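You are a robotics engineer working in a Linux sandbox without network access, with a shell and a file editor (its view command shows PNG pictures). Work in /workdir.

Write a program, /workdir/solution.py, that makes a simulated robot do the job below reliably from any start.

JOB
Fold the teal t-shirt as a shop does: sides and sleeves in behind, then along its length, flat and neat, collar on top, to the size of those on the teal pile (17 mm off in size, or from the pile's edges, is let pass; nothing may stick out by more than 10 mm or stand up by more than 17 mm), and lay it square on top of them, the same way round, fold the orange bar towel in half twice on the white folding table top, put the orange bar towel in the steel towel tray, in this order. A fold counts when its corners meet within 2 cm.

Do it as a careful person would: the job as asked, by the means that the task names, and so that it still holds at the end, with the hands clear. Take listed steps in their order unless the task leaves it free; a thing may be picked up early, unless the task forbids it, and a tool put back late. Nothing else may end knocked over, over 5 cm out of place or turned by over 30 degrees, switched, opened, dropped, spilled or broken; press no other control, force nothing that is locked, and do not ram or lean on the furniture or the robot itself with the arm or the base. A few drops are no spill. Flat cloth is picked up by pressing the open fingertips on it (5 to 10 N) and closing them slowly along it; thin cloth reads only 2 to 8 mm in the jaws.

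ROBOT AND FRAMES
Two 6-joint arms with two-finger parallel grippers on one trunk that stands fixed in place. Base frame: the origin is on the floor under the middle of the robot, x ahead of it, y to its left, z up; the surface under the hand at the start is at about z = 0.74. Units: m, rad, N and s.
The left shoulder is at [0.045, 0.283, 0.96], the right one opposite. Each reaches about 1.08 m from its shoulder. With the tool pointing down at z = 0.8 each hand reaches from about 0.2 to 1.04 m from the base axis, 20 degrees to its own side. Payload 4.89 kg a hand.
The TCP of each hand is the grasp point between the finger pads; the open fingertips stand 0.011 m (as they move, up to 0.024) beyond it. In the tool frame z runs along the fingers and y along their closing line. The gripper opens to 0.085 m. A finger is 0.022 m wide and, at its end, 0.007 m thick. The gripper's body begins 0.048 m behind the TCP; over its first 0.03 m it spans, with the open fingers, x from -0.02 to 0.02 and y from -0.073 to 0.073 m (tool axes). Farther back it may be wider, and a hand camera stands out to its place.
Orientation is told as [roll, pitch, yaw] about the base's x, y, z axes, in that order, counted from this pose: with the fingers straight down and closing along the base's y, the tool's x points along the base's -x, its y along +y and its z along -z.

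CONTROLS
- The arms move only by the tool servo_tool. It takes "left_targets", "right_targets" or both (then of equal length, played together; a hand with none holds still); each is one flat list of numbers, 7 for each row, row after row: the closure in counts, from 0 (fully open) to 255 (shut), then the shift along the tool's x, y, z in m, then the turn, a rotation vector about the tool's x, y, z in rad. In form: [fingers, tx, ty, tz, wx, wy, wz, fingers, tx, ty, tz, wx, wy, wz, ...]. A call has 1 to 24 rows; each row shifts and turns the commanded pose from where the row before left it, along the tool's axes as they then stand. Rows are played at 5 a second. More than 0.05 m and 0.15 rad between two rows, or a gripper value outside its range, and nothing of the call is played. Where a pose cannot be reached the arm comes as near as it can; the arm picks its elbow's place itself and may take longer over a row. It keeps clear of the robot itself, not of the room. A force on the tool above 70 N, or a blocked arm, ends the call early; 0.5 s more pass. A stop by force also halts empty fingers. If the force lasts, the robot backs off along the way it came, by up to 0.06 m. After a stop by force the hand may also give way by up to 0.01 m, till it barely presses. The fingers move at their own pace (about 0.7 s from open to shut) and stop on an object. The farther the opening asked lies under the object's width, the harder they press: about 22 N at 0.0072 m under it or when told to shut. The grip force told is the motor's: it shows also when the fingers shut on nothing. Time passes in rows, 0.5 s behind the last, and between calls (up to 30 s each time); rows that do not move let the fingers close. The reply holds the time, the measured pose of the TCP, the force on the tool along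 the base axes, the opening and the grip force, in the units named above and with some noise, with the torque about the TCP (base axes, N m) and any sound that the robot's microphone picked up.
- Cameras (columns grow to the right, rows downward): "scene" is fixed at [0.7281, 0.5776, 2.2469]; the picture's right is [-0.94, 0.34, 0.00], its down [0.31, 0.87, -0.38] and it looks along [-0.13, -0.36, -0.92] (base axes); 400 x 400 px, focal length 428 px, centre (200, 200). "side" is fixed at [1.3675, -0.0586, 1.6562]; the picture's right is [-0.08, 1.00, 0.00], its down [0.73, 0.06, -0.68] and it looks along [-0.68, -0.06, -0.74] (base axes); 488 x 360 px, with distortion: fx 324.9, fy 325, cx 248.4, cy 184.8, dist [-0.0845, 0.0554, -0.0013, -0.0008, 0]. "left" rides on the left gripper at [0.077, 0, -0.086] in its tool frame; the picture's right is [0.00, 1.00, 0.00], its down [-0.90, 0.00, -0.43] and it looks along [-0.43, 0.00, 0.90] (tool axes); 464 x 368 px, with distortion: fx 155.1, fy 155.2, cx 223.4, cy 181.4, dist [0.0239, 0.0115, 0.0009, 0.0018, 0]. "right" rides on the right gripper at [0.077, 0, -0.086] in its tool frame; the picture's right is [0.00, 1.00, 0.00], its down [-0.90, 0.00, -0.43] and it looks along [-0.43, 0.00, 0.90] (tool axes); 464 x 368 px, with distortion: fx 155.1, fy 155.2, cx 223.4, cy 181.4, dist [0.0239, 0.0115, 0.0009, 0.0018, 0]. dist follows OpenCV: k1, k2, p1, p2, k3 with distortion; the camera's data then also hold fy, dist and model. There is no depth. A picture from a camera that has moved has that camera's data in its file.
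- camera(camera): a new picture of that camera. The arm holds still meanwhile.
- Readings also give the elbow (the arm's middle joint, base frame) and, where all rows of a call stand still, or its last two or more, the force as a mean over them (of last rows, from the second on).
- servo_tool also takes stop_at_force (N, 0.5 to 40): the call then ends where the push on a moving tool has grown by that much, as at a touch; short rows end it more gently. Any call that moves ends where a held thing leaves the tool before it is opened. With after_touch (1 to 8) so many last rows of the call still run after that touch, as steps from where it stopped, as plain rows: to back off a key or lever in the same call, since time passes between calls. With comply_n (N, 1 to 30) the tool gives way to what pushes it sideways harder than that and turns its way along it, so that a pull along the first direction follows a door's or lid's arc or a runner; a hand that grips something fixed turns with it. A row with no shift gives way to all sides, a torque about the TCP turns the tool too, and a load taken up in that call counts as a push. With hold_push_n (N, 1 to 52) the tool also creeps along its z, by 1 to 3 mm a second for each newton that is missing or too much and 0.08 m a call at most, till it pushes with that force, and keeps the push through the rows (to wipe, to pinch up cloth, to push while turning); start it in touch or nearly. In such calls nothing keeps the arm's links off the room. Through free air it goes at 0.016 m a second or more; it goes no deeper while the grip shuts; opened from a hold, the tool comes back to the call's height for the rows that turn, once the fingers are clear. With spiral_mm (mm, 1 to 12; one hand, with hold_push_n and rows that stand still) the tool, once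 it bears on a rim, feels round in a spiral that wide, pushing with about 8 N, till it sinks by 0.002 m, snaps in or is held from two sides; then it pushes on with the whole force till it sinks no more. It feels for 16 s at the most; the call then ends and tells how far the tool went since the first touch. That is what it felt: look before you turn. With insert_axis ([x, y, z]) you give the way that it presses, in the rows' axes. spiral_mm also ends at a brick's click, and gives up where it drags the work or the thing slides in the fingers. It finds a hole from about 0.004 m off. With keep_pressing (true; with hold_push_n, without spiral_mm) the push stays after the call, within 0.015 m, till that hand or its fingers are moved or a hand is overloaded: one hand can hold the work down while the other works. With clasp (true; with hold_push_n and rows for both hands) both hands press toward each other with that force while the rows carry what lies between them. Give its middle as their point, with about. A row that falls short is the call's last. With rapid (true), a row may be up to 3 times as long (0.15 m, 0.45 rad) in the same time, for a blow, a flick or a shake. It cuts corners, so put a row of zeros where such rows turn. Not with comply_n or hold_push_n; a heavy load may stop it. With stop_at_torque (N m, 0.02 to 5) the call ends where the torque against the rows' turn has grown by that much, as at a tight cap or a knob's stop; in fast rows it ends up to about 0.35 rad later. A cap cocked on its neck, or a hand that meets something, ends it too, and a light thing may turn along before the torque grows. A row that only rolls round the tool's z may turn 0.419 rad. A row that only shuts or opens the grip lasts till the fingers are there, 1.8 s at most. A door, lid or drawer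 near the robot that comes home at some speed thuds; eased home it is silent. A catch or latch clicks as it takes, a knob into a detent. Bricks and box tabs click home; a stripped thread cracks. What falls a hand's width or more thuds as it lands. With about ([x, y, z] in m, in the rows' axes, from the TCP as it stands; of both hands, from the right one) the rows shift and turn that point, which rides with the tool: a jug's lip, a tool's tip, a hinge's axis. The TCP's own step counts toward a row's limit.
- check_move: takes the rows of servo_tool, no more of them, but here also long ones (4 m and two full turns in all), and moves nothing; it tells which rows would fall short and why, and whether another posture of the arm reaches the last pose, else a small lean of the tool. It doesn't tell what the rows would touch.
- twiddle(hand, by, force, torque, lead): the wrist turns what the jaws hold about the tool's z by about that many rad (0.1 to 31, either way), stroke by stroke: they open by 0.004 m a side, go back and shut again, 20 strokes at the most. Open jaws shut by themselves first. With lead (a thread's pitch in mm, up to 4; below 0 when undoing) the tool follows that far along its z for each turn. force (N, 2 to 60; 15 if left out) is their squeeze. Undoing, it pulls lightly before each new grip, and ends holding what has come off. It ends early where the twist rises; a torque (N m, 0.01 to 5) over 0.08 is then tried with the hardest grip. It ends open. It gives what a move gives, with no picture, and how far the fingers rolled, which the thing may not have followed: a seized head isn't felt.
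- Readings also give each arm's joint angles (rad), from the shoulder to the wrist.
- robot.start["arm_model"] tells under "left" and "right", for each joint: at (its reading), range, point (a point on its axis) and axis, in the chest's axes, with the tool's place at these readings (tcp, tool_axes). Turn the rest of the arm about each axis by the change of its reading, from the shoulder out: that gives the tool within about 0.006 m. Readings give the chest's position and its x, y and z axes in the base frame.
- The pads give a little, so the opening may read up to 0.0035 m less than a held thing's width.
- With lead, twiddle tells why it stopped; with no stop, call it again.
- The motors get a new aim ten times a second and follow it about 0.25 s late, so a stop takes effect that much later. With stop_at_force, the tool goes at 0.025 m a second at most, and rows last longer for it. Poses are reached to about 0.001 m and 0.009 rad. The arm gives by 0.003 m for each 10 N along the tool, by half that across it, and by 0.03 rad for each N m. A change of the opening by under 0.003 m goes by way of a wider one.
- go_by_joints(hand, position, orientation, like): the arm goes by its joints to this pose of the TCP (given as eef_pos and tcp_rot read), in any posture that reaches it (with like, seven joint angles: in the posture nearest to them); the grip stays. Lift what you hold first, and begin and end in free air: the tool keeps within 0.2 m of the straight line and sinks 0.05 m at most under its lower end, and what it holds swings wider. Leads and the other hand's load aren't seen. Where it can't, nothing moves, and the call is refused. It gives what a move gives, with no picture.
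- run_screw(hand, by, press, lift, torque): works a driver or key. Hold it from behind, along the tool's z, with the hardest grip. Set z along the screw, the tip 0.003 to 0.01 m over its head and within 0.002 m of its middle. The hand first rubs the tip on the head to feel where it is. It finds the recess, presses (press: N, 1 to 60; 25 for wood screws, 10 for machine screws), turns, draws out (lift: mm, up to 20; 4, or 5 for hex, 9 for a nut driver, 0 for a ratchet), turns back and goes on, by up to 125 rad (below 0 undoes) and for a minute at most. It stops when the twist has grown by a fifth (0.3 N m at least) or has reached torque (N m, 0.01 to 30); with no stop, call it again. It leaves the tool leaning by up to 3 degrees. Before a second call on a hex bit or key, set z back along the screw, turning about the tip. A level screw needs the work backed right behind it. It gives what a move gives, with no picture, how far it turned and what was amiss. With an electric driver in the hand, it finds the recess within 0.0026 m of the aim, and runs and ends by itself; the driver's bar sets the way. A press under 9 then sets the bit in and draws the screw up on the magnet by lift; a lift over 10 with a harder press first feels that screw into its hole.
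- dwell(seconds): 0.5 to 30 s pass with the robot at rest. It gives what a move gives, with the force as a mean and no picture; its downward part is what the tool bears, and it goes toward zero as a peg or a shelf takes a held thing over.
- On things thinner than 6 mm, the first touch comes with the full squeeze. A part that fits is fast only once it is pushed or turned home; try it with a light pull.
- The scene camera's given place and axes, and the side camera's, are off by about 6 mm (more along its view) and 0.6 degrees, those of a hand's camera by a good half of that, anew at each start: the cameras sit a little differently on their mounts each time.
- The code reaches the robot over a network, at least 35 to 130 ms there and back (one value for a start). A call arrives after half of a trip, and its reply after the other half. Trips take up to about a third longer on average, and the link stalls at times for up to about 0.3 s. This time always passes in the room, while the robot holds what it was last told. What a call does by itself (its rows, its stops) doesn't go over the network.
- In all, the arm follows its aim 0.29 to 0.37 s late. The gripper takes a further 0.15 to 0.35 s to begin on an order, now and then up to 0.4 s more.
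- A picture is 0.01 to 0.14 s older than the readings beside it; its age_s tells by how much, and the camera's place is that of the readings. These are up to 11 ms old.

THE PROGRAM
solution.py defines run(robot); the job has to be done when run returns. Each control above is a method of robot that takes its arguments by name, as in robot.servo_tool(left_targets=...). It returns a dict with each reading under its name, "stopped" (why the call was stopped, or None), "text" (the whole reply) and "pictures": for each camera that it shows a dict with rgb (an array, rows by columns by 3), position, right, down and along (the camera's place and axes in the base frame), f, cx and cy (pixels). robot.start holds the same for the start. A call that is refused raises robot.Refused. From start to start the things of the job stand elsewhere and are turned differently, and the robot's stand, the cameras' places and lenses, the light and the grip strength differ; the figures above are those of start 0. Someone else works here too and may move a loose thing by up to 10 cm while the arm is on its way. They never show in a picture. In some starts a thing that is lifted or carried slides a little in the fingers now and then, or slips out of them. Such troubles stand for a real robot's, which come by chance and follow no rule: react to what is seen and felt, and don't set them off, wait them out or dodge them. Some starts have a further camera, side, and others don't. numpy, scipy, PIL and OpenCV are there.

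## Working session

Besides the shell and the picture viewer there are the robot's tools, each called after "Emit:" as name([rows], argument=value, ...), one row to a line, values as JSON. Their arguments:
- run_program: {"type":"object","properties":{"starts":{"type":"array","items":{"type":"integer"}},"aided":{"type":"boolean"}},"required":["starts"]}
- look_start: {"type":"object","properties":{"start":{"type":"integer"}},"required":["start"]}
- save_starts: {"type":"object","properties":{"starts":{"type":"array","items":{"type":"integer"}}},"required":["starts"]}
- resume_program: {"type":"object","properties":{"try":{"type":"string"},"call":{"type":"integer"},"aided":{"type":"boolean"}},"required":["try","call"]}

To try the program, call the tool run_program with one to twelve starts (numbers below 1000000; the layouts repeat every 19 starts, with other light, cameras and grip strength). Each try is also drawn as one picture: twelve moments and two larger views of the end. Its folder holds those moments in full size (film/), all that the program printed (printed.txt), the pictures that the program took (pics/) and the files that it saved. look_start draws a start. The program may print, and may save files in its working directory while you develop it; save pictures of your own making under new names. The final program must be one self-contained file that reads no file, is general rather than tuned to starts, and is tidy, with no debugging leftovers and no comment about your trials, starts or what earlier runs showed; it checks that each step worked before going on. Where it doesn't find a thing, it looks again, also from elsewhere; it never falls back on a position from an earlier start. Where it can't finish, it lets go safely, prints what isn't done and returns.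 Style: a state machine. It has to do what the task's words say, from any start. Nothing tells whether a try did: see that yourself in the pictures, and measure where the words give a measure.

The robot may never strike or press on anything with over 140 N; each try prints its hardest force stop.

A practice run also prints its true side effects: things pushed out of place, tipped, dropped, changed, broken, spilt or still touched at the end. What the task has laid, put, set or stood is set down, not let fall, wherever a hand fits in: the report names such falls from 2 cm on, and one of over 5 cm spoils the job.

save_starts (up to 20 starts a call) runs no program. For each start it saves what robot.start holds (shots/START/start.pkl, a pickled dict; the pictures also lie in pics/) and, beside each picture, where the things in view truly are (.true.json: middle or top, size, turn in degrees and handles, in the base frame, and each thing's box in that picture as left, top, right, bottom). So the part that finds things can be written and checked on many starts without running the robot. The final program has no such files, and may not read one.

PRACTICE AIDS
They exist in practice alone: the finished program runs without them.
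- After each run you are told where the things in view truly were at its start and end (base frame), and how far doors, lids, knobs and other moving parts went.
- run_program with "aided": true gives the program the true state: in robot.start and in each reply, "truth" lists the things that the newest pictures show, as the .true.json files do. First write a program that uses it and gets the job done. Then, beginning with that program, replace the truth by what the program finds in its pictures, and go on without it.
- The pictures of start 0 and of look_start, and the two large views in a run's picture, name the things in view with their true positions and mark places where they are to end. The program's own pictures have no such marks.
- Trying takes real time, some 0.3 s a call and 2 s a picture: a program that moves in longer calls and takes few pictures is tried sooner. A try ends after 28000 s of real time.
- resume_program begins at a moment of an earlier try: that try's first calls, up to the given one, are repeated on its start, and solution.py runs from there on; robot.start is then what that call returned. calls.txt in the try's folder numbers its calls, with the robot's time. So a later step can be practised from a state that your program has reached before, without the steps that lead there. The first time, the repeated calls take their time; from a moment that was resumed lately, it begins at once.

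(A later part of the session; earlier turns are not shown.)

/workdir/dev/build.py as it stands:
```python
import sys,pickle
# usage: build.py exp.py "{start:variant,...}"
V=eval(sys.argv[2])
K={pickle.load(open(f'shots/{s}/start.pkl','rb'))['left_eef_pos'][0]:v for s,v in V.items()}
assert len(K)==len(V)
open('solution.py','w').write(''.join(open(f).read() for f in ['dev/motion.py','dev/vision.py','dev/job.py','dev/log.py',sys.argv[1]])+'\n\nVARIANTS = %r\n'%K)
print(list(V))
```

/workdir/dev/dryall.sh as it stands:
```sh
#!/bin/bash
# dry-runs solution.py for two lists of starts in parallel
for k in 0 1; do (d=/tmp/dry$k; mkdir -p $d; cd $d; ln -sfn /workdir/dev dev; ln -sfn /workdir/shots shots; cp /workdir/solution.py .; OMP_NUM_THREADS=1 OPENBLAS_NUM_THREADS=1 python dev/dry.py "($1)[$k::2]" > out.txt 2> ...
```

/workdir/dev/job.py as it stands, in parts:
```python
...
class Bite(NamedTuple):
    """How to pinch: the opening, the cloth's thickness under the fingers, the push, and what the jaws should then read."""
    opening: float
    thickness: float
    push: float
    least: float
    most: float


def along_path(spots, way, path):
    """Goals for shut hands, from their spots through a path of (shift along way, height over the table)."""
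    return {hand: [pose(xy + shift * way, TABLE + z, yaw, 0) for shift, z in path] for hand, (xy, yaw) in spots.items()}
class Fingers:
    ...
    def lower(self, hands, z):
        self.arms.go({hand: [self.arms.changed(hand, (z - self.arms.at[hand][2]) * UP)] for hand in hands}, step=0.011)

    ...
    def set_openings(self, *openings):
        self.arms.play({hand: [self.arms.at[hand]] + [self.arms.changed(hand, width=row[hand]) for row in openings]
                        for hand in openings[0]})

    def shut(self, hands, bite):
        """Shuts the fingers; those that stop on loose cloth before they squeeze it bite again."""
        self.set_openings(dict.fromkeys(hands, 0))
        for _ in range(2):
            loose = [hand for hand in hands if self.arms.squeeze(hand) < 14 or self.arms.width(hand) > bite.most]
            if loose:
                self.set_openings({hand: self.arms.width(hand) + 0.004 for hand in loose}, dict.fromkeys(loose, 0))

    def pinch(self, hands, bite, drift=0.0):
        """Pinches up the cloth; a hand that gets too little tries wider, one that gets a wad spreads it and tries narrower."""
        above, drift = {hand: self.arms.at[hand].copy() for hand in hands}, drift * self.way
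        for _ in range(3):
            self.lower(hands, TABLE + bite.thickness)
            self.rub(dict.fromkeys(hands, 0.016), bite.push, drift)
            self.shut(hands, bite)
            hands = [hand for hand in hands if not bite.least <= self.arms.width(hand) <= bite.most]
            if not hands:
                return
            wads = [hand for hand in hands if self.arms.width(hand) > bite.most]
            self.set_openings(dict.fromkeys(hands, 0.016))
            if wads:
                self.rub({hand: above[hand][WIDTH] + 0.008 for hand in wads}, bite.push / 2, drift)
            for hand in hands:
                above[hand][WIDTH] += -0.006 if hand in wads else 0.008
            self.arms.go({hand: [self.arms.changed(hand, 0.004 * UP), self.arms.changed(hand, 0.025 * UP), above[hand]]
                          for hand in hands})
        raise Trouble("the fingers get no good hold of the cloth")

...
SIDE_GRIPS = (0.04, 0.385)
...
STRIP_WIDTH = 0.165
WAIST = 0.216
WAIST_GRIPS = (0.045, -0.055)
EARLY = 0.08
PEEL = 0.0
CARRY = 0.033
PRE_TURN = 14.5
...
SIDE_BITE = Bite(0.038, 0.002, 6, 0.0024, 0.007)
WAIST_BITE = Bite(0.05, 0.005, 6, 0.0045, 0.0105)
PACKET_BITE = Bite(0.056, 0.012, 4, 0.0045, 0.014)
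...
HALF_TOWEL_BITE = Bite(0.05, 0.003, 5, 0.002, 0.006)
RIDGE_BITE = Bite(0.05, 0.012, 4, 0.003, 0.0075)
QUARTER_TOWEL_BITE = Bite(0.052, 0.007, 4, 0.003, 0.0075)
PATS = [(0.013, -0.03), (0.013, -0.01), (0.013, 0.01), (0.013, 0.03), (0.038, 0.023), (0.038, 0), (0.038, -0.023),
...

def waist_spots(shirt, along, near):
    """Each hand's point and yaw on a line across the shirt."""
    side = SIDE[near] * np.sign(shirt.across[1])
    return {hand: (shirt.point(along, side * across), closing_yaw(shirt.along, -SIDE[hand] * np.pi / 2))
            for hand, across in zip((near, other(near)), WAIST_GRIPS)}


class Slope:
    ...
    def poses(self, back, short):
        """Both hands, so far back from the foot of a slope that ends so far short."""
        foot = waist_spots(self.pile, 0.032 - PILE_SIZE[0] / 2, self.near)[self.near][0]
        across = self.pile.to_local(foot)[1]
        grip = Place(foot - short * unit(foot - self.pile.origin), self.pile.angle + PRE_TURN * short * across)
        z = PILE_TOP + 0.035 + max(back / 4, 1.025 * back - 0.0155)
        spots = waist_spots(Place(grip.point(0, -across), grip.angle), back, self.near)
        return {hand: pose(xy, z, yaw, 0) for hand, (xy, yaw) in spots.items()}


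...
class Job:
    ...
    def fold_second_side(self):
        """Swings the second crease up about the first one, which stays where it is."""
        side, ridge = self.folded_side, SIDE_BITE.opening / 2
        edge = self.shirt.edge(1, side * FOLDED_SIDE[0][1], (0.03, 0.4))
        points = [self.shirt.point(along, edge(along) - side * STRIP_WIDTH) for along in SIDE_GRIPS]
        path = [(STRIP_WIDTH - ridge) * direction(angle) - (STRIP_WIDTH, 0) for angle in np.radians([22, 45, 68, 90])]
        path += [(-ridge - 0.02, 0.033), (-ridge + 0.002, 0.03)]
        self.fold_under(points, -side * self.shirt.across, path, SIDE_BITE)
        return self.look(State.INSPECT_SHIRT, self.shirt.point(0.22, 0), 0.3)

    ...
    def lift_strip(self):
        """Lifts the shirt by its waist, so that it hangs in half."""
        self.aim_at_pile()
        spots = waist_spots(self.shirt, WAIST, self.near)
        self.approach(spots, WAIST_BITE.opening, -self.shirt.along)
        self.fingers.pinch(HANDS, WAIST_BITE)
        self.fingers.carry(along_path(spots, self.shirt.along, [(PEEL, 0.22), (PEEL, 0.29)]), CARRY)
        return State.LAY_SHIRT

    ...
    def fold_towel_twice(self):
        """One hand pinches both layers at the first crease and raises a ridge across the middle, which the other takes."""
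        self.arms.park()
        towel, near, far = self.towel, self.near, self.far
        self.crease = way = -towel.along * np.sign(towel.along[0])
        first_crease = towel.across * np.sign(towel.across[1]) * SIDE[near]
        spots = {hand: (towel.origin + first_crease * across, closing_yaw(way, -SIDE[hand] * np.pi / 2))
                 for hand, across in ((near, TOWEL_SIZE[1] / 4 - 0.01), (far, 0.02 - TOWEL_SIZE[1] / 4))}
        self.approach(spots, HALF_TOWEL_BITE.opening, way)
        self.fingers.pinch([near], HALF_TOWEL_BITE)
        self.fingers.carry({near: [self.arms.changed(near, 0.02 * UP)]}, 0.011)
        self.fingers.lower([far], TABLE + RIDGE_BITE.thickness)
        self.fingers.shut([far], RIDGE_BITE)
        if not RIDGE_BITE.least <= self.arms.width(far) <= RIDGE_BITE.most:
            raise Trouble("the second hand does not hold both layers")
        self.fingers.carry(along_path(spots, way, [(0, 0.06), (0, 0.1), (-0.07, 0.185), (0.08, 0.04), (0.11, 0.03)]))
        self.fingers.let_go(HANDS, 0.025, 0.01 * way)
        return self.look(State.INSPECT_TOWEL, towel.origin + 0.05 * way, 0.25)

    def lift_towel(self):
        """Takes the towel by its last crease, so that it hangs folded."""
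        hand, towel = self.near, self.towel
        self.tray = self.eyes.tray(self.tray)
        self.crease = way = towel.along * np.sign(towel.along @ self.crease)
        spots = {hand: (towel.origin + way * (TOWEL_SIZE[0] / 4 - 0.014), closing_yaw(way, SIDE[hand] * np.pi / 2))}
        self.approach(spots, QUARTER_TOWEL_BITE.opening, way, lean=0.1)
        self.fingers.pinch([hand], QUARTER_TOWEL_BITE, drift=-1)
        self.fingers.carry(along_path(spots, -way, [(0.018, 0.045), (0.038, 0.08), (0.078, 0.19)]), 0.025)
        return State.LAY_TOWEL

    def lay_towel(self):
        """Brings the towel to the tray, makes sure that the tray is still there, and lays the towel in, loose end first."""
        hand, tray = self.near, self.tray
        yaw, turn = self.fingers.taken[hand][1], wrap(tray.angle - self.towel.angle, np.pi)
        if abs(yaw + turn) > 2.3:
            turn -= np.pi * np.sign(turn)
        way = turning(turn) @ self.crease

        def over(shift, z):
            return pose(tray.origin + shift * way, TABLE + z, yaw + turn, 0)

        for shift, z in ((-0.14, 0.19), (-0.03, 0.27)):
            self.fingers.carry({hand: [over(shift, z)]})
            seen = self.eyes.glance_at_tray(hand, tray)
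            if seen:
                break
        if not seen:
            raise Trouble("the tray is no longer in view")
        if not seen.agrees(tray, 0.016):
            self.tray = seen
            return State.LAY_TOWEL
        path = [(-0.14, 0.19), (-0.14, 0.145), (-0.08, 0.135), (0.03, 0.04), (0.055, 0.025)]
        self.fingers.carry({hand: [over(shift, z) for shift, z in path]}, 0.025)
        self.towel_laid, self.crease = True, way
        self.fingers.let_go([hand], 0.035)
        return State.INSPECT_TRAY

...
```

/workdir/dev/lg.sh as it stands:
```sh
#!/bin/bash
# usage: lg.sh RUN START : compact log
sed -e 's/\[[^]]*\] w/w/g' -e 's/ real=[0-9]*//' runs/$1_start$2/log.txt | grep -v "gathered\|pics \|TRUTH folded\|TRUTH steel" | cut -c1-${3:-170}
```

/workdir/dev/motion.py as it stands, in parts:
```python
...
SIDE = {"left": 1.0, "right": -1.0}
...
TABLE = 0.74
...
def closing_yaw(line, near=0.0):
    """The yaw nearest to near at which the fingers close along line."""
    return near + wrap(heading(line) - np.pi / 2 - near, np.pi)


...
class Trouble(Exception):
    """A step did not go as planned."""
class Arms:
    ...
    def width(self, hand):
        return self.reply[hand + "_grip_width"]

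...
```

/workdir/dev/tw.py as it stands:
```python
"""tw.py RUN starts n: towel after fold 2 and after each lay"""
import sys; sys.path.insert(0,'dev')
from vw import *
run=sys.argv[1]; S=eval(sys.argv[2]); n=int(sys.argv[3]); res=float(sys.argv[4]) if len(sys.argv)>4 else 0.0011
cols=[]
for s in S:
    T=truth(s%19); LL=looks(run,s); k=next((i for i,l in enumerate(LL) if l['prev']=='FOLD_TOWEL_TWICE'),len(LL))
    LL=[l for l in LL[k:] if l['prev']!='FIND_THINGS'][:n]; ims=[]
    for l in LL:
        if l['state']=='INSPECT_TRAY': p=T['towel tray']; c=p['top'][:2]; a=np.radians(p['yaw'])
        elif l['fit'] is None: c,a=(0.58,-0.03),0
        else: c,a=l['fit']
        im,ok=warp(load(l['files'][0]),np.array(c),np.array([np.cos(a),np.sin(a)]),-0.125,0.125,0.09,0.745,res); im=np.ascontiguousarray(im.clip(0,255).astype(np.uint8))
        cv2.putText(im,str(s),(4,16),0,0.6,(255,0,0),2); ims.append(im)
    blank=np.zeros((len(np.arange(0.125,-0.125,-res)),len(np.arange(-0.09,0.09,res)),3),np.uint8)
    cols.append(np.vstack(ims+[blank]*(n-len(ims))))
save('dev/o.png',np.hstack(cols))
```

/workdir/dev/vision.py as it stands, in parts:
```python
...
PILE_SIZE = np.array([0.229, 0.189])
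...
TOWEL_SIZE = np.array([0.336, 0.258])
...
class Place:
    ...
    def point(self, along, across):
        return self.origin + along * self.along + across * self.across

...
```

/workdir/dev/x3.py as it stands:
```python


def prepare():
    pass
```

```bash
cd /workdir; awk '{printf "%s:%s:%.1f  ",$1,substr($4,1,3),$2-p; p=$2}' runs/014_start23/calls.txt; echo; echo; awk '{printf "%s:%s:%.1f  ",$1,substr($4,1,3),$2-p; p=$2}' runs/011_start4/calls.txt; echo;  grep "shut\|rebite\|gathered" runs/011_start4/log.txt | sed -e 's/\[[^]]*\] w/w/g'; grep "shut\|rebite\|gathered" runs/015_start13/log.txt | sed -e 's/\[[^]]*\] w/w/g'; sed -n '/def gather/,/def pinch/p' runs/011_start4/solution.py;  sed -n '/def play/,/def go/p' runs/011_start4/solution.py
```

```text
1:ser:3.2  2:cam:0.2  3:cam:0.2  4:ser:2.2  5:cam:0.1  6:cam:0.1  7:ser:3.7  8:ser:8.0  9:cam:0.1  10:ser:5.9  11:cam:0.2  12:ser:5.1  13:ser:4.9  14:cam:0.1  15:cam:0.1  16:ser:1.5  17:ser:4.0  18:ser:5.8  19:ser:2.5  20:ser:3.0  21:ser:1.6  22:ser:1.8  23:ser:3.2  24:ser:3.2  25:cam:0.2  26:ser:5.8  27:cam:0.1  28:ser:3.9  29:ser:4.7  30:cam:0.2  31:cam:0.1  32:ser:1.5  33:ser:3.4  34:ser:5.8  35:ser:3.3  36:ser:3.9  37:ser:1.4  38:ser:1.8  39:ser:3.8  40:ser:3.2  41:cam:0.1  42:ser:6.0  43:cam:0.1  44:ser:3.3  45:cam:0.3  46:ser:5.6  47:cam:0.2  48:ser:5.4  49:ser:4.3  50:cam:0.1  51:cam:0.1  52:ser:1.6  53:ser:5.2  54:ser:5.8  55:ser:6.8  56:ser:2.9  57:ser:4.8  58:cam:0.2  59:ser:4.5  60:ser:1.6  61:ser:1.8  62:ser:5.4  63:ser:1.6  64:cam:0.1  65:ser:5.8  66:cam:0.1  67:ser:3.7  68:ser:5.7  69:ser:5.6  70:ser:5.6  71:ser:5.6  72:ser:5.6  73:ser:1.7  74:ser:3.2  75:cam:0.1  76:ser:6.0  77:cam:0.1  78:ser:3.6  79:ser:4.4  80:cam:0.1  81:ser:5.8  82:cam:0.2  83:ser:6.3  84:ser:1.0  85:cam:0.2  86:ser:1.6  87:ser:1.8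  88:ser:3.3  89:ser:3.5  90:cam:0.1  91:ser:5.8  92:cam:0.1  93:ser:4.0  94:ser:4.4  95:cam:0.1  96:cam:0.2  97:ser:1.5  98:ser:8.8  99:ser:5.8  100:ser:2.8  101:ser:3.3  102:ser:1.4  103:ser:2.0  104:ser:3.4  105:ser:3.0  106:cam:0.1  107:ser:5.8  108:cam:0.1  109:ser:4.0  110:ser:4.2  111:cam:0.2  112:cam:0.1  113:ser:1.6  114:ser:4.6  115:ser:2.0  116:ser:1.2  117:ser:1.2  118:ser:1.9  119:ser:4.1  120:ser:1.6  121:ser:1.8  122:ser:3.6  123:ser:1.7  124:cam:0.2  125:ser:5.8  126:cam:0.1  127:ser:4.0  128:ser:3.4  129:cam:0.1  130:ser:5.7  131:cam:0.1  132:ser:6.2  133:cam:0.1  134:ser:1.5  135:ser:2.8  136:ser:5.8  137:ser:2.6  138:ser:2.6  139:ser:3.8  140:cam:0.2  141:ser:4.4  142:ser:1.6  143:ser:1.8  144:ser:3.5  145:cam:0.1  146:ser:5.6  147:cam:0.2  148:ser:3.0  149:cam:0.1  150:ser:5.9  151:cam:0.2  152:ser:3.7  

1:ser:3.5  2:cam:0.1  3:cam:0.1  4:ser:2.3  5:cam:0.1  6:cam:0.1  7:ser:3.4  8:ser:7.9  9:cam:0.1  10:ser:6.9  11:cam:0.1  12:ser:4.4  13:ser:4.5  14:ser:1.5  15:ser:3.1  16:ser:5.9  17:ser:6.8  18:ser:1.8  19:ser:2.0  20:cam:0.1  21:ser:1.2  22:cam:0.1  23:ser:1.6  24:ser:1.6  25:ser:1.8  26:ser:3.2  27:ser:3.3  28:cam:0.1  29:ser:5.8  30:cam:0.1  31:ser:1.9  32:cam:0.1  33:ser:5.9  34:cam:0.1  35:ser:4.1  36:ser:4.8  37:ser:1.4  38:ser:4.2  39:ser:5.8  40:ser:2.7  41:ser:1.4  42:ser:2.2  43:cam:0.1  44:ser:1.2  45:cam:0.2  46:ser:1.4  47:ser:1.6  48:ser:1.8  49:ser:4.0  50:ser:3.2  51:cam:0.2  52:ser:5.8  53:cam:0.1  54:ser:3.2  55:cam:0.2  56:ser:5.6  57:cam:0.1  58:ser:4.7  59:ser:5.6  60:ser:1.4  61:ser:4.8  62:ser:1.6  63:ser:6.3  64:ser:4.4  65:ser:1.6  66:ser:1.8  67:ser:1.8  68:ser:2.1  69:ser:1.4  70:ser:1.9  71:ser:4.4  72:ser:1.6  73:cam:0.1  74:ser:5.8  75:cam:0.1  76:ser:2.5  77:ser:2.2  78:cam:0.1  79:ser:2.2  80:ser:3.4  81:ser:5.6  82:ser:5.7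  83:ser:1.2  84:ser:1.4  85:ser:5.6  86:ser:3.6  87:ser:1.4  88:ser:5.7  89:ser:3.6  90:ser:3.6  91:ser:2.2  92:cam:0.2  93:ser:2.2  94:ser:2.2  95:cam:0.1  96:ser:5.9  97:cam:0.1  
   gathered t=38.1 real=120  | l w15.7 f1 Fz5.9 | r w15.6 f0 Fz6.4
   shut t=52.6 real=451  | l w3.6 f23 Fz1.6 | r w3.9 f22 Fz1.7
   gathered t=96.0 real=717  | l w15.8 f2 Fz6.5 | r w16.0 f1 Fz6.8
   shut t=105.9 real=1032  | l w4.1 f22 Fz5.9 | r w4.0 f23 Fz0.4
   gathered t=153.3 real=1400  | l w16.5 f3 Fz6.0 | r w16.4 f3 Fz6.2
   shut t=154.9 real=1453  | l w7.4 f18 Fz6.8 | r w7.3 f20 Fz6.4
   gathered t=22.3 real=101  | l w16.3 f1 Fz6.3
   shut t=28.1 real=246  | l w4.8 f5 Fz6.5
   rebite t=30.5 real=292  | l w3.9 f13 Fz1.1
   rebite t=31.8 real=328  | l w3.5 f20 Fz2.7
   gathered t=87.0 real=521  | l w15.8 f0 Fz6.3 | r w15.6 f1 Fz6.2
   shut t=92.7 real=544  | l w7.0 f2 Fz6.4 | r w5.2 f5 Fz7.4
   rebite t=99.5 real=575  | l w3.1 f3 Fz2.0 | r w2.3 f20 Fz2.4
   rebite t=101.5 real=583  | l w2.3 f21 Fz-0.3
   gathered t=134.3 real=652  | l w15.3 f0 Fz5.1
   shut t=140.1 real=674  | l w5.5 f4 Fz3.6
   rebite t=142.1 real=682  | l w4.1 f19 Fz0.1
   shut t=146.5 real=710  | r w5.2 f21 Fz0.2
   gathered t=178.0 real=794  | l w15.9 f1 Fz3.5
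   shut t=184.0 real=838  | l w6.7 f8 Fz4.8
   rebite t=187.8 real=863  | l w5.1 f21 Fz0.7
   gathered t=227.9 real=999  | l w15.7 f0 Fz3.7
   shut t=233.8 real=1035  | l w6.5 f6 Fz4.8
   rebite t=236.8 real=1051  | l w4.7 f20 Fz1.2
   gathered t=276.9 real=1163  | l w16.9 f3 Fz3.4
   shut t=278.8 real=1171  | l w9.4 f20 Fz9.0
   rebite t=286.0 real=1202  | l w7.4 f10 Fz3.0
   rebite t=288.3 real=1212  | l w6.4 f12 Fz5.1
    def gather(self, hands, push, drift=(0, 0)):
        """Closes the fingertips slowly along the cloth; the hand drifts by that share of a finger's way."""
        rows = {}
        for hand in hands:
            opening = self.arms.at[hand][WIDTH]
            widths = [opening] * 2 + list(np.linspace(opening, 0.016, 7)) + [0.016]
            shifts = [np.multiply(drift, opening - width) / 2 + (0.0004 * (row % 2), 0) for row, width in enumerate(widths)]
            rows[hand] = [self.arms.at[hand]] + [self.arms.changed(hand, np.append(shift, 0), width)
                                                 for shift, width in zip(shifts, widths)]
        self.arms.play(rows, hold_push_n=push)

    def shut(self, hands):
        """Shuts the fingers; those that stop on loose cloth before they squeeze take a second bite."""
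        self.arms.play({hand: [self.arms.at[hand], self.arms.changed(hand, width=0)] for hand in hands})
        for _ in range(2):
            hands = [hand for hand in hands if self.arms.squeeze(hand) < 15]
            if hands:
                self.arms.play({hand: [self.arms.at[hand], self.arms.changed(hand, width=self.arms.width(hand) + 0.004),
                                       self.arms.changed(hand, width=0)] for hand in hands})

    def pinch(self, hands, z, least, push=6, drift=(0, 0)):
    def play(self, paths, **options):
        """Plays paths that begin at the commanded pose; returns whether they were played to the end."""
        fine = interpolate(self.at, {hand: list(path[1:]) for hand, path in paths.items()}, 0.046)
        rows = {}
        for hand in paths:
            axes = tool_axes(fine[hand])
            back = axes[:-1].transpose(0, 2, 1)
            shifts = (back @ np.diff(fine[hand][:, :3] - TIP * axes[..., 2], axis=0)[..., None])[..., 0]
            closure = np.clip(255 * (1 - fine[hand][1:, WIDTH] / OPEN), 0, 255)
            rows[hand] = np.column_stack([closure, shifts, Rotation.from_matrix(back @ axes[1:]).as_rotvec()]).round(6)
        count = len(fine["left"]) - 1
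        for first in range(0, count, 24):
            targets = {hand + "_targets": rows[hand][first:first + 24].ravel().tolist() for hand in paths}
            self.reply = self.robot.servo_tool(**targets, **options)
            cut_short = bool(self.reply["stopped"]) or "out of reach" in self.reply["text"]
            for hand in paths:
                self.at[hand] = fine[hand][min(first + 24, count)].copy()
                if cut_short:
                    self.at[hand] = self.measured(hand)
                elif "hold_push_n" in options:
                    self.at[hand][2] = self.measured(hand)[2] - 0.0003 * max(self.push(hand), 0)
            if cut_short:
                return False
        return True

    def go(self, goals, step=0.045, most_lean=0.9, **options):
def play_note(self, out, paths, **k):
    if not out: show(self, "CUT " + self.reply["text"][:200].replace("\n", " "))


spy(Arms, "picture", counted)
spy(Arms, "play", play_note)
spy(Fingers, "gather", lambda s, o, hands, *a, **k: show(s.arms, "gathered", hands))
spy(Fingers, "shut", lambda s, o, hands: show(s.arms, "shut", hands))
spy(Fingers, "carry", lambda s, o, goals, *a: show(s.arms, "carried", list(goals)))
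spy(Fingers, "pat", lambda s, o, spots, *a: show(s.arms, "patted", list(spots)))
spy(Eyes, "cloth", lambda s, o, centre, colour, *a: (note("   pics", PICS[0] - 2, PICS[0] - 1), truth(s.arms, "teal t-shirt" if colour == "teal" else "orange bar towel")))
spy(Eyes, "pile", lambda s, o, *a: (note("   pile", o.origin.round(4), "%.1f" % np.degrees(o.angle)), truth(s.arms, "folded teal t-shirt")))
spy(Eyes, "tray", lambda s, o, *a: (note("   tray", o.origin.round(4), "%.1f" % np.degrees(o.angle)), truth(s.arms, "steel towel tray")))


def fit_note(f):
    note("   fit", f.origin.round(4), "%.1f err %.4f %.4f" % (np.degrees(f.angle), f.error, f.worst), "extent", f.local.min(0).round(3), f.local.max(0).round(3))


spy(Job, "inspect_shirt", lambda s, o: fit_note(s.shirt))
spy(Job, "inspect_towel", lambda s, o: fit_note(s.towel))


def profile(A, h, centre, d, tag):
    yaw = heading(d); centre = np.minimum(centre, (0.81, 9))
    up = pose(centre - 0.2 * d, 0.9, yaw, OPEN); down = pose(centre - 0.13 * d, 0.835, yaw, OPEN, -0.85 * d)
    try:
        A.go({h: [A.raised(h), up]})
    except Trouble:
        return
    A.play({h: [A.at[h], down]}); note("   profile", tag, PICS[0]); A.picture(h); A.play({h: [A.at[h], up]})


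class Dev(Job):
    def fold_under(self, points, way, paths, opening, least, top=1):
        A = self.arms
        A.park()
        spots, goals = self.fingers.share_out(points, way, paths)
        self.fingers.hover(spots, opening)
        self.fingers.pinch(HANDS, TABLE + 0.002, least)
        h = min(spots, key=lambda h: np.linalg.norm(spots[h][0] - points[1]))
        self.fingers.carry({k: g[:top + 1] for k, g in goals.items()})
        note("   liftpic", PICS[0]); A.picture(h)
        self.fingers.carry({k: [0.45 * g[top] + 0.55 * g[top + 1]] for k, g in goals.items()})
        A.picture(h)
        self.fingers.carry({k: g[top + 1:] for k, g in goals.items()})
        self.fingers.let_go(HANDS, 0.02, 0.01 * way)

    def fold_first_side(self):
        side = -np.sign(self.shirt.across @ (self.pile.origin - self.shirt.origin))
        way = side * self.shirt.across
        points = [self.shirt.point(along, side * across) for along, across in zip(SIDE_GRIPS, FIRST_CREASE)]
        h = V.get("h1")
        path = [(-0.02, 0.07), (-0.07, h), (h - 0.1, 0.035), (h - 0.07, 0.03)] if h else [(-0.02, 0.08), (-0.09, 0.175), (0.06, 0.035), (0.09, 0.03)]
        self.fold_under(points, way, [path, path], SIDE_OPENING, 0.0024)
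        self.shirt_at, self.height = self.shirt.point(0.22, side * 0.03), 0.42
        return State.INSPECT_SHIRT

    def fold_second_side(self):
        side, ridge = self.folded_side, SIDE_OPENING / 2
        edge = self.shirt.edge(1, side * FOLDED_SIDE[0][1], (0.03, 0.4))
        points = [self.shirt.point(along, edge(along) - side * width) for along, width in zip(SIDE_GRIPS, STRIP_WIDTH)]
        h = V.get("h2")
        if h:
            paths = [[(-ridge - 0.015, 0.06), (-ridge - 0.05, h), (-ridge - h, h), (-ridge - 0.02, 0.033), (-ridge + 0.002, 0.03)]] * 2
        else:
            paths = [[(width - ridge) * direction(angle) - (width, 0) for angle in np.radians([22, 45, 68, 90])]
                     + [(-ridge - 0.02, 0.033), (-ridge + 0.002, 0.03)] for width in STRIP_WIDTH]
        self.fold_under(points, -side * self.shirt.across, paths, SIDE_OPENING, 0.0024, 2 if h else 3)
        self.shirt_at, self.height = self.shirt.point(0.22, 0), 0.3
        return State.INSPECT_SHIRT

    def press_creases(self):
        self.pressed = True
        return State.STACK_SHIRT

    def neaten_stack(self):
        A, pile, h = self.arms, self.pile, self.near
        pts = pile.to_local(self.eyes.cloth(pile.origin, "teal", 0.795, 0.28))
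        note("   stack", pts.min(0).round(3), pts.max(0).round(3))
        d = pile.across * np.sign(pile.across[1]) * SIDE[h]
        profile(A, h, pile.origin, d, "before")
        end = np.percentile(pts[:, 0], 5)
        body = pts[(pts[:, 0] < end + 0.06) & (pts[:, 0] > end + 0.02), 1]; mid = (body.min() + body.max()) / 2
        yaw = closing_yaw(pile.across)
        groups = [[(0.013, t) for t in (-0.03, -0.01, 0.01, 0.03)] + [(0.038, t) for t in (0.023, 0, -0.023)],
                  [(0.07, -0.03), (0.07, 0.03), (0.095, 0), (0.115, 0.03), (0.115, -0.03)],
                  [(0.14, 0), (0.16, -0.03), (0.16, 0.03), (0.19, 0.03), (0.19, -0.03)]]
        for g in groups:
            self.fingers.pat({h: [(pile.point(end + s, mid + t), yaw) for s, t in g]}, OPEN, 0.787, 0.045); truth(A, "teal t-shirt")
        profile(A, h, pile.origin, d, "after")
        pts = pile.to_local(self.eyes.cloth(pile.origin, "teal", 0.795, 0.28))
        note("   stack", pts.min(0).round(3), pts.max(0).round(3)); truth(A, "folded teal t-shirt")
        return State.DONE


def run(robot):
    V.update(VARIANTS[robot.start["left_eef_pos"][0]]); note(V)
    globals().update({k: v for k, v in V.items() if k.isupper()})
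    job, state = Dev(robot), State.FIND_THINGS
    robot_hook = getattr(robot, "hook", None) if type(robot).__name__ == "Mock" else None
    for _ in range(20):
        if state is State.DONE: break
        note(state.name, "t=%.1f" % job.arms.reply["time"])
        try:
            new = getattr(job, state.name.lower())()
            if robot_hook: robot_hook(state.name, job)
            state = new
        except Trouble as e:
            show(job.arms, "TROUBLE %s" % e); print("TROUBLE", state.name, e)
            job.arms.go({h: [job.arms.changed(h, width=0.03), job.arms.changed(h, 0.05 * UP, 0.03)] for h in HANDS})
            job.arms.park()
            break


VARIANTS = {0.6194: {'FIRST_CREASE': (0.086, 0.088), 'STRIP_WIDTH': (0.168, 0.176), 'WAIST_GRIP': 0.038}, 0.6007: {'FIRST_CREASE': (0.086, 0.088), 'STRIP_WIDTH': (0.168, 0.176), 'WAIST_GRIP': 0.038}, 0.6327: {'FIRST_CREASE': (0.086, 0.094), 'STRIP_WIDTH': (0.168, 0.186), 'WAIST_GRIP': 0.038}, 0.6968: {'FIRST_CREASE': (0.086, 0.094), 'STRIP_WIDTH': (0.168, 0.186), 'WAIST_GRIP': 0.055}, 0.6355: {'FIRST_CREASE': (0.086, 0.087), 'STRIP_WIDTH': (0.168, 0.172), 'WAIST_GRIP': 0.055, 'h1': 0.115, 'h2': 0.115}, 0.5643: {'FIRST_CREASE': (0.086, 0.087), 'STRIP_WIDTH': (0.168, 0.172), 'WAIST_GRIP': 0.055, 'h1': 0.115, 'h2': 0.115}, 0.6564: {'FIRST_CREASE': (0.086, 0.087), 'STRIP_WIDTH': (0.168, 0.172), 'WAIST_GRIP': 0.038, 'h1': 0.115, 'h2': 0.115}, 0.5499: {'FIRST_CREASE': (0.086, 0.087), 'STRIP_WIDTH': (0.168, 0.172), 'WAIST_GRIP': 0.038, 'h1': 0.115, 'h2': 0.115}, 0.5426: {'FIRST_CREASE': (0.086, 0.087), 'STRIP_WIDTH': (0.168, 0.172), 'WAIST_GRIP': 0.055, 'h1': 0.095, 'h2': 0.095}, 0.5286: {'FIRST_CREASE': (0.086, 0.087), 'STRIP_WIDTH': (0.168, 0.172), 'WAIST_GRIP': 0.055, 'h1': 0.095, 'h2': 0.095}, 0.53: {'FIRST_CREASE':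 (0.086, 0.087), 'STRIP_WIDTH': (0.168, 0.172), 'WAIST_GRIP': 0.038, 'h1': 0.095, 'h2': 0.095}, 0.6159: {'FIRST_CREASE': (0.086, 0.087), 'STRIP_WIDTH': (0.168, 0.172), 'WAIST_GRIP': 0.038, 'h1': 0.095, 'h2': 0.095}}
```

```bash
cd /workdir; sed -n '/def let_go/,/def share/p' runs/011_start4/solution.py | head -12; python dev/vw.py 014 "[27,25,23,36,34,30]" INSPECT_STACK:0:0:0.0011,INSPECT_STACK:-1:0:0.0011 6
```

```text
    def let_go(self, hands, width, drift=(0, 0)):
        self.arms.play({hand: [self.arms.at[hand], self.arms.changed(hand, width=width)] for hand in hands})
        goals = {}
        for hand in hands:
            out = np.append(drift, 0) - 0.035 * tool_axes(self.arms.at[hand])[:, 2]
            goals[hand] = [self.arms.changed(hand, out), self.arms.changed(hand, out + 0.06 * UP)]
        self.arms.go(goals, step=0.025)

    def share_out(self, points, way, paths):
```

View /workdir/dev/o.png

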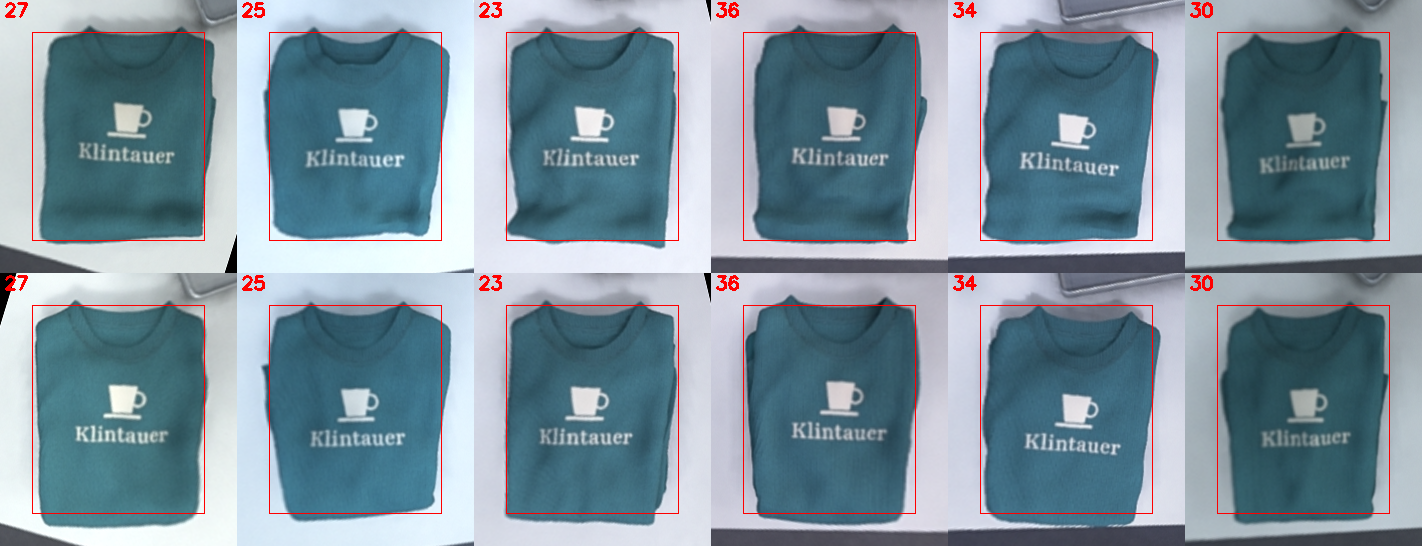

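```bash
cd /workdir; bash dev/lg.sh 014 30 | sed -n '/FOLD_TOWEL_TWICE/,$p'; for r in runs/014_start* runs/015_start*; do echo -n "$(basename $r): "; sed -n '/^FOLD_TOWEL_TWICE/,/^INSPECT_TOWEL\|^RECOVER/p' $r/log.txt | grep "shut\|rebite" | sed -e 's/\[[^]]*\] w/w/g' -e 's/ real=[0-9]*//' -e 's/t=[0-9.]*//' -e 's/Fz[-0-9.]*//g' -e 's/shut\|rebite//' | tr -d '\n' | tr -s ' '; echo; done; python dev/tw.py 014 "[30]" 8
```

```text
FOLD_TOWEL_TWICE t=302.3
   shut t=319.5  | l w2.3 f31 Fz4.0
   carried t=320.5  | l w2.3 f31 Fz0.1
   shut t=323.2  | r w2.4 f31 Fz0.5
   TROUBLE the second hand does not hold both layers t=323.2  | l w2.3 f31 Fz-0.1 | r w2.4 f31 Fz0.5
RECOVER t=323.2
FIND_THINGS t=330.0
INSPECT_TOWEL t=338.7
   fit [ 0.6552 -0.0336] -11.6 err 0.0053 0.0295 extent [-0.174 -0.071] [0.148 0.069]
FOLD_TOWEL_TWICE t=349.7
   shut t=369.4  | l w4.3 f6 Fz5.3
   rebite t=371.4  | l w3.3 f31 Fz0.4
   carried t=372.5  | l w3.3 f30 Fz-0.1
   shut t=376.0  | r w4.6 f19 Fz0.5
   carried t=380.0  | l w3.3 f31 Fz-0.2 | r w4.6 f19 Fz0.3
INSPECT_TOWEL t=383.3
   fit [ 0.5852 -0.014 ] -9.5 err 0.0051 0.0220 extent [-0.088 -0.07 ] [0.107 0.078]
LIFT_TOWEL t=393.9
   tray [0.498 0.36 ] 42.0
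   shut t=421.3  | l w7.3 f7 Fz4.8
   rebite t=428.0  | l w3.4 f9 Fz1.1
   rebite t=429.4  | l w3.0 f31 Fz-0.2
   carried t=431.9  | l w3.0 f30 Fz-0.2
LAY_TOWEL t=431.9
   carried t=435.9  | l w3.0 f31 Fz0.4
   carried t=440.2  | l w3.0 f30 Fz-0.3
INSPECT_TRAY t=443.4
   tray [0.498 0.36 ] 42.0
END {'folds': "the towel's corners do not meet"} t=463.3
014_start19:  | l w3.5 f42 | r w4.1 f42 
014_start20:  | r w3.3 f25 | l w4.5 f25 
014_start22:  | l w6.1 f4 | l w3.9 f27 | r w4.3 f27 
014_start23:  | l w3.7 f31 | r w4.7 f32 
014_start24:  | r w6.2 f5 | r w4.9 f22 | l w6.5 f10 | l w6.5 f11 | l w6.2 f11 
014_start25:  | l w4.0 f21 | r w4.3 f22 
014_start27:  | l w5.2 f6 | l w3.5 f27 | r w4.0 f27 
014_start30:  | l w2.3 f31 | r w2.4 f31 | l w4.3 f6 | l w3.3 f31 | r w4.6 f19 
014_start32:  | l w3.3 f44 | r w4.2 f44 
014_start34:  | l w3.7 f27 | r w4.6 f27 
014_start35:  | l w3.2 f42 | r w3.7 f42 
014_start36:  | l w3.6 f41 | r w4.4 f41 
015_start13:  | l w5.5 f4 | l w4.1 f19 | r w5.2 f21 
015_start14:  | l w3.6 f22 | r w4.7 f23 
015_start16:  | l w3.6 f45 | r w4.8 f45 
015_start19:  | l w3.1 f42 | r w4.3 f42 
015_start22:  | l w3.7 f27 | r w4.6 f26 
015_start24:  | r w5.0 f4 | r w3.6 f21 | l w4.6 f13 | l w4.6 f22 
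015_start25:  | l w5.0 f13 | l w4.5 f22 | r w5.2 f22 
015_start32:  | l w4.8 f8 | l w3.3 f44 | r w3.8 f44 
015_start34:  | l w5.8 f3 | l w3.4 f27 | r w4.7 f27 
015_start35:  | l w2.3 f42 | r w4.4 f42 
015_start36:  | l w3.5 f41 | r w4.5 f41 
015_start7:  | r w4.4 f7 | r w3.6 f23 | l w5.0 f14 
```

View /workdir/dev/o.png

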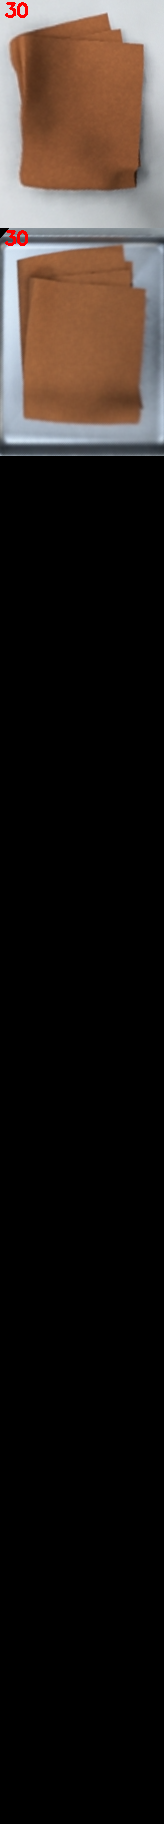

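```bash
cd /workdir; python - <<'E'
s=open('dev/job.py').read()
def rep(a,b):
    global s
    assert s.count(a)==1,(a,s.count(a))
    s=s.replace(a,b)
rep('''    least: float
    most: float
''','''    least: float
    most: float

    def holds(self, width):
        return self.least <= width <= self.most
''')
rep("if not bite.least <= self.arms.width(hand) <= bite.most]","if not bite.holds(self.arms.width(hand))]")
rep("WAIST = 0.216\n","WAIST = 0.22\nWAIST_SKEW = 0.025\nSECOND_GRIPS = (0.04, 0.385)\nSECOND_END = 0.002\n")
rep("PEEL = 0.0\n","PEEL = 0.15\n")
rep("WAIST_BITE = Bite(0.05,","WAIST_BITE = Bite(0.048,")
rep("RIDGE_BITE = Bite(0.05, 0.012, 4, 0.003, 0.0075)\n","RIDGE_BITE = Bite(0.05, 0.003, 5, 0.003, 0.0075)\n")
rep("QUARTER_TOWEL_BITE = Bite(0.052,","QUARTER_TOWEL_BITE = Bite(0.038,")
rep('''def waist_spots(shirt, along, near):
    """Each hand's point and yaw on a line across the shirt."""
    side = SIDE[near] * np.sign(shirt.across[1])
    return {hand: (shirt.point(along, side * across), closing_yaw(shirt.along, -SIDE[hand] * np.pi / 2))
''','''def waist_spots(shirt, along, near, skew=0.0):
    """Each hand's point and yaw on a line across the shirt, which may be skewed so that the near hand is nearer the hem."""
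    side = SIDE[near] * np.sign(shirt.across[1])
    return {hand: (shirt.point(along - skew * across, side * across), closing_yaw(shirt.along, -SIDE[hand] * np.pi / 2))
''')
rep("0.032 - PILE_SIZE[0] / 2","0.035 - PILE_SIZE[0] / 2")
rep("spots = waist_spots(self.shirt, WAIST, self.near)","spots = waist_spots(self.shirt, WAIST, self.near, WAIST_SKEW)")
rep("side * STRIP_WIDTH) for along in SIDE_GRIPS]","side * STRIP_WIDTH) for along in SECOND_GRIPS]")
rep("(-ridge + 0.002, 0.03)]","(-ridge + SECOND_END, 0.03)]")
rep('''        self.fingers.lower([far], TABLE + RIDGE_BITE.thickness)
        self.fingers.shut([far], RIDGE_BITE)
        if not RIDGE_BITE.least <= self.arms.width(far) <= RIDGE_BITE.most:
            raise Trouble("the second hand does not hold both layers")
''','''        self.fingers.lower([far], TABLE + 0.012)
        self.fingers.shut([far], RIDGE_BITE)
        if not RIDGE_BITE.holds(self.arms.width(far)):
            self.fingers.set_openings({far: RIDGE_BITE.opening})
            self.fingers.pinch([far], RIDGE_BITE)
''')
rep('''(TOWEL_SIZE[0] / 4 - 0.014), closing''','''(TOWEL_SIZE[0] / 4 - 0.006), closing''')
rep("[(0.018, 0.045), (0.038, 0.08), (0.078, 0.19)]","[(0.024, 0.045), (0.044, 0.08), (0.084, 0.19)]")
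rep("(0.03, 0.04), (0.055, 0.025)]","(0.033, 0.04), (0.063, 0.025)]")
open('dev/job.py','w').write(s)
E
python dev/build.py dev/x3.py "{**{s:{} for s in (21,26,28,51)},**{s:{'SECOND_GRIPS':(0.04,0.403)} for s in (29,31,38,15)},**{s:{'SECOND_END':0.009} for s in (33,37,41,11)}}"; time bash dev/dryall.sh "[21,26,28,29,31,33,37,38,41,51,15,11]" | cut -c1-200
```

```text
[21, 26, 28, 51, 29, 31, 38, 15, 33, 37, 41, 11]
Done.
START 21 calls 109 sim 314 cpu 22
Done.
START 28 calls 108 sim 309 cpu 20
Done.
START 31 calls 109 sim 309 cpu 20
Done.
START 37 calls 109 sim 307 cpu 21
Done.
START 41 calls 110 sim 319 cpu 24
Done.
START 15 calls 110 sim 319 cpu 24
Done.
START 26 calls 105 sim 304 cpu 19
Done.
START 29 calls 105 sim 304 cpu 20
Traceback (most recent call last):
  File "/tmp/dry1/dev/dry.py", line 44, in <module>
    m=Mock(n); t=time.process_time(); G['run'](m); print('START',n,'calls',m.calls,'sim %.0f cpu %.0f'%(m.t,time.process_time()-t))
  File "/tmp/dry1/dev/dry.py", line 11, in __init__
    o=T['folded teal t-shirt']; s.pile=P(o['centre'][:2],np.radians(o['yaw']+90))
      ~^^^^^^^^^^^^^^^^^^^^^^^
KeyError: 'folded teal t-shirt'
real	2m11.291s
user	2m37.712s
sys	0m14.346s
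```

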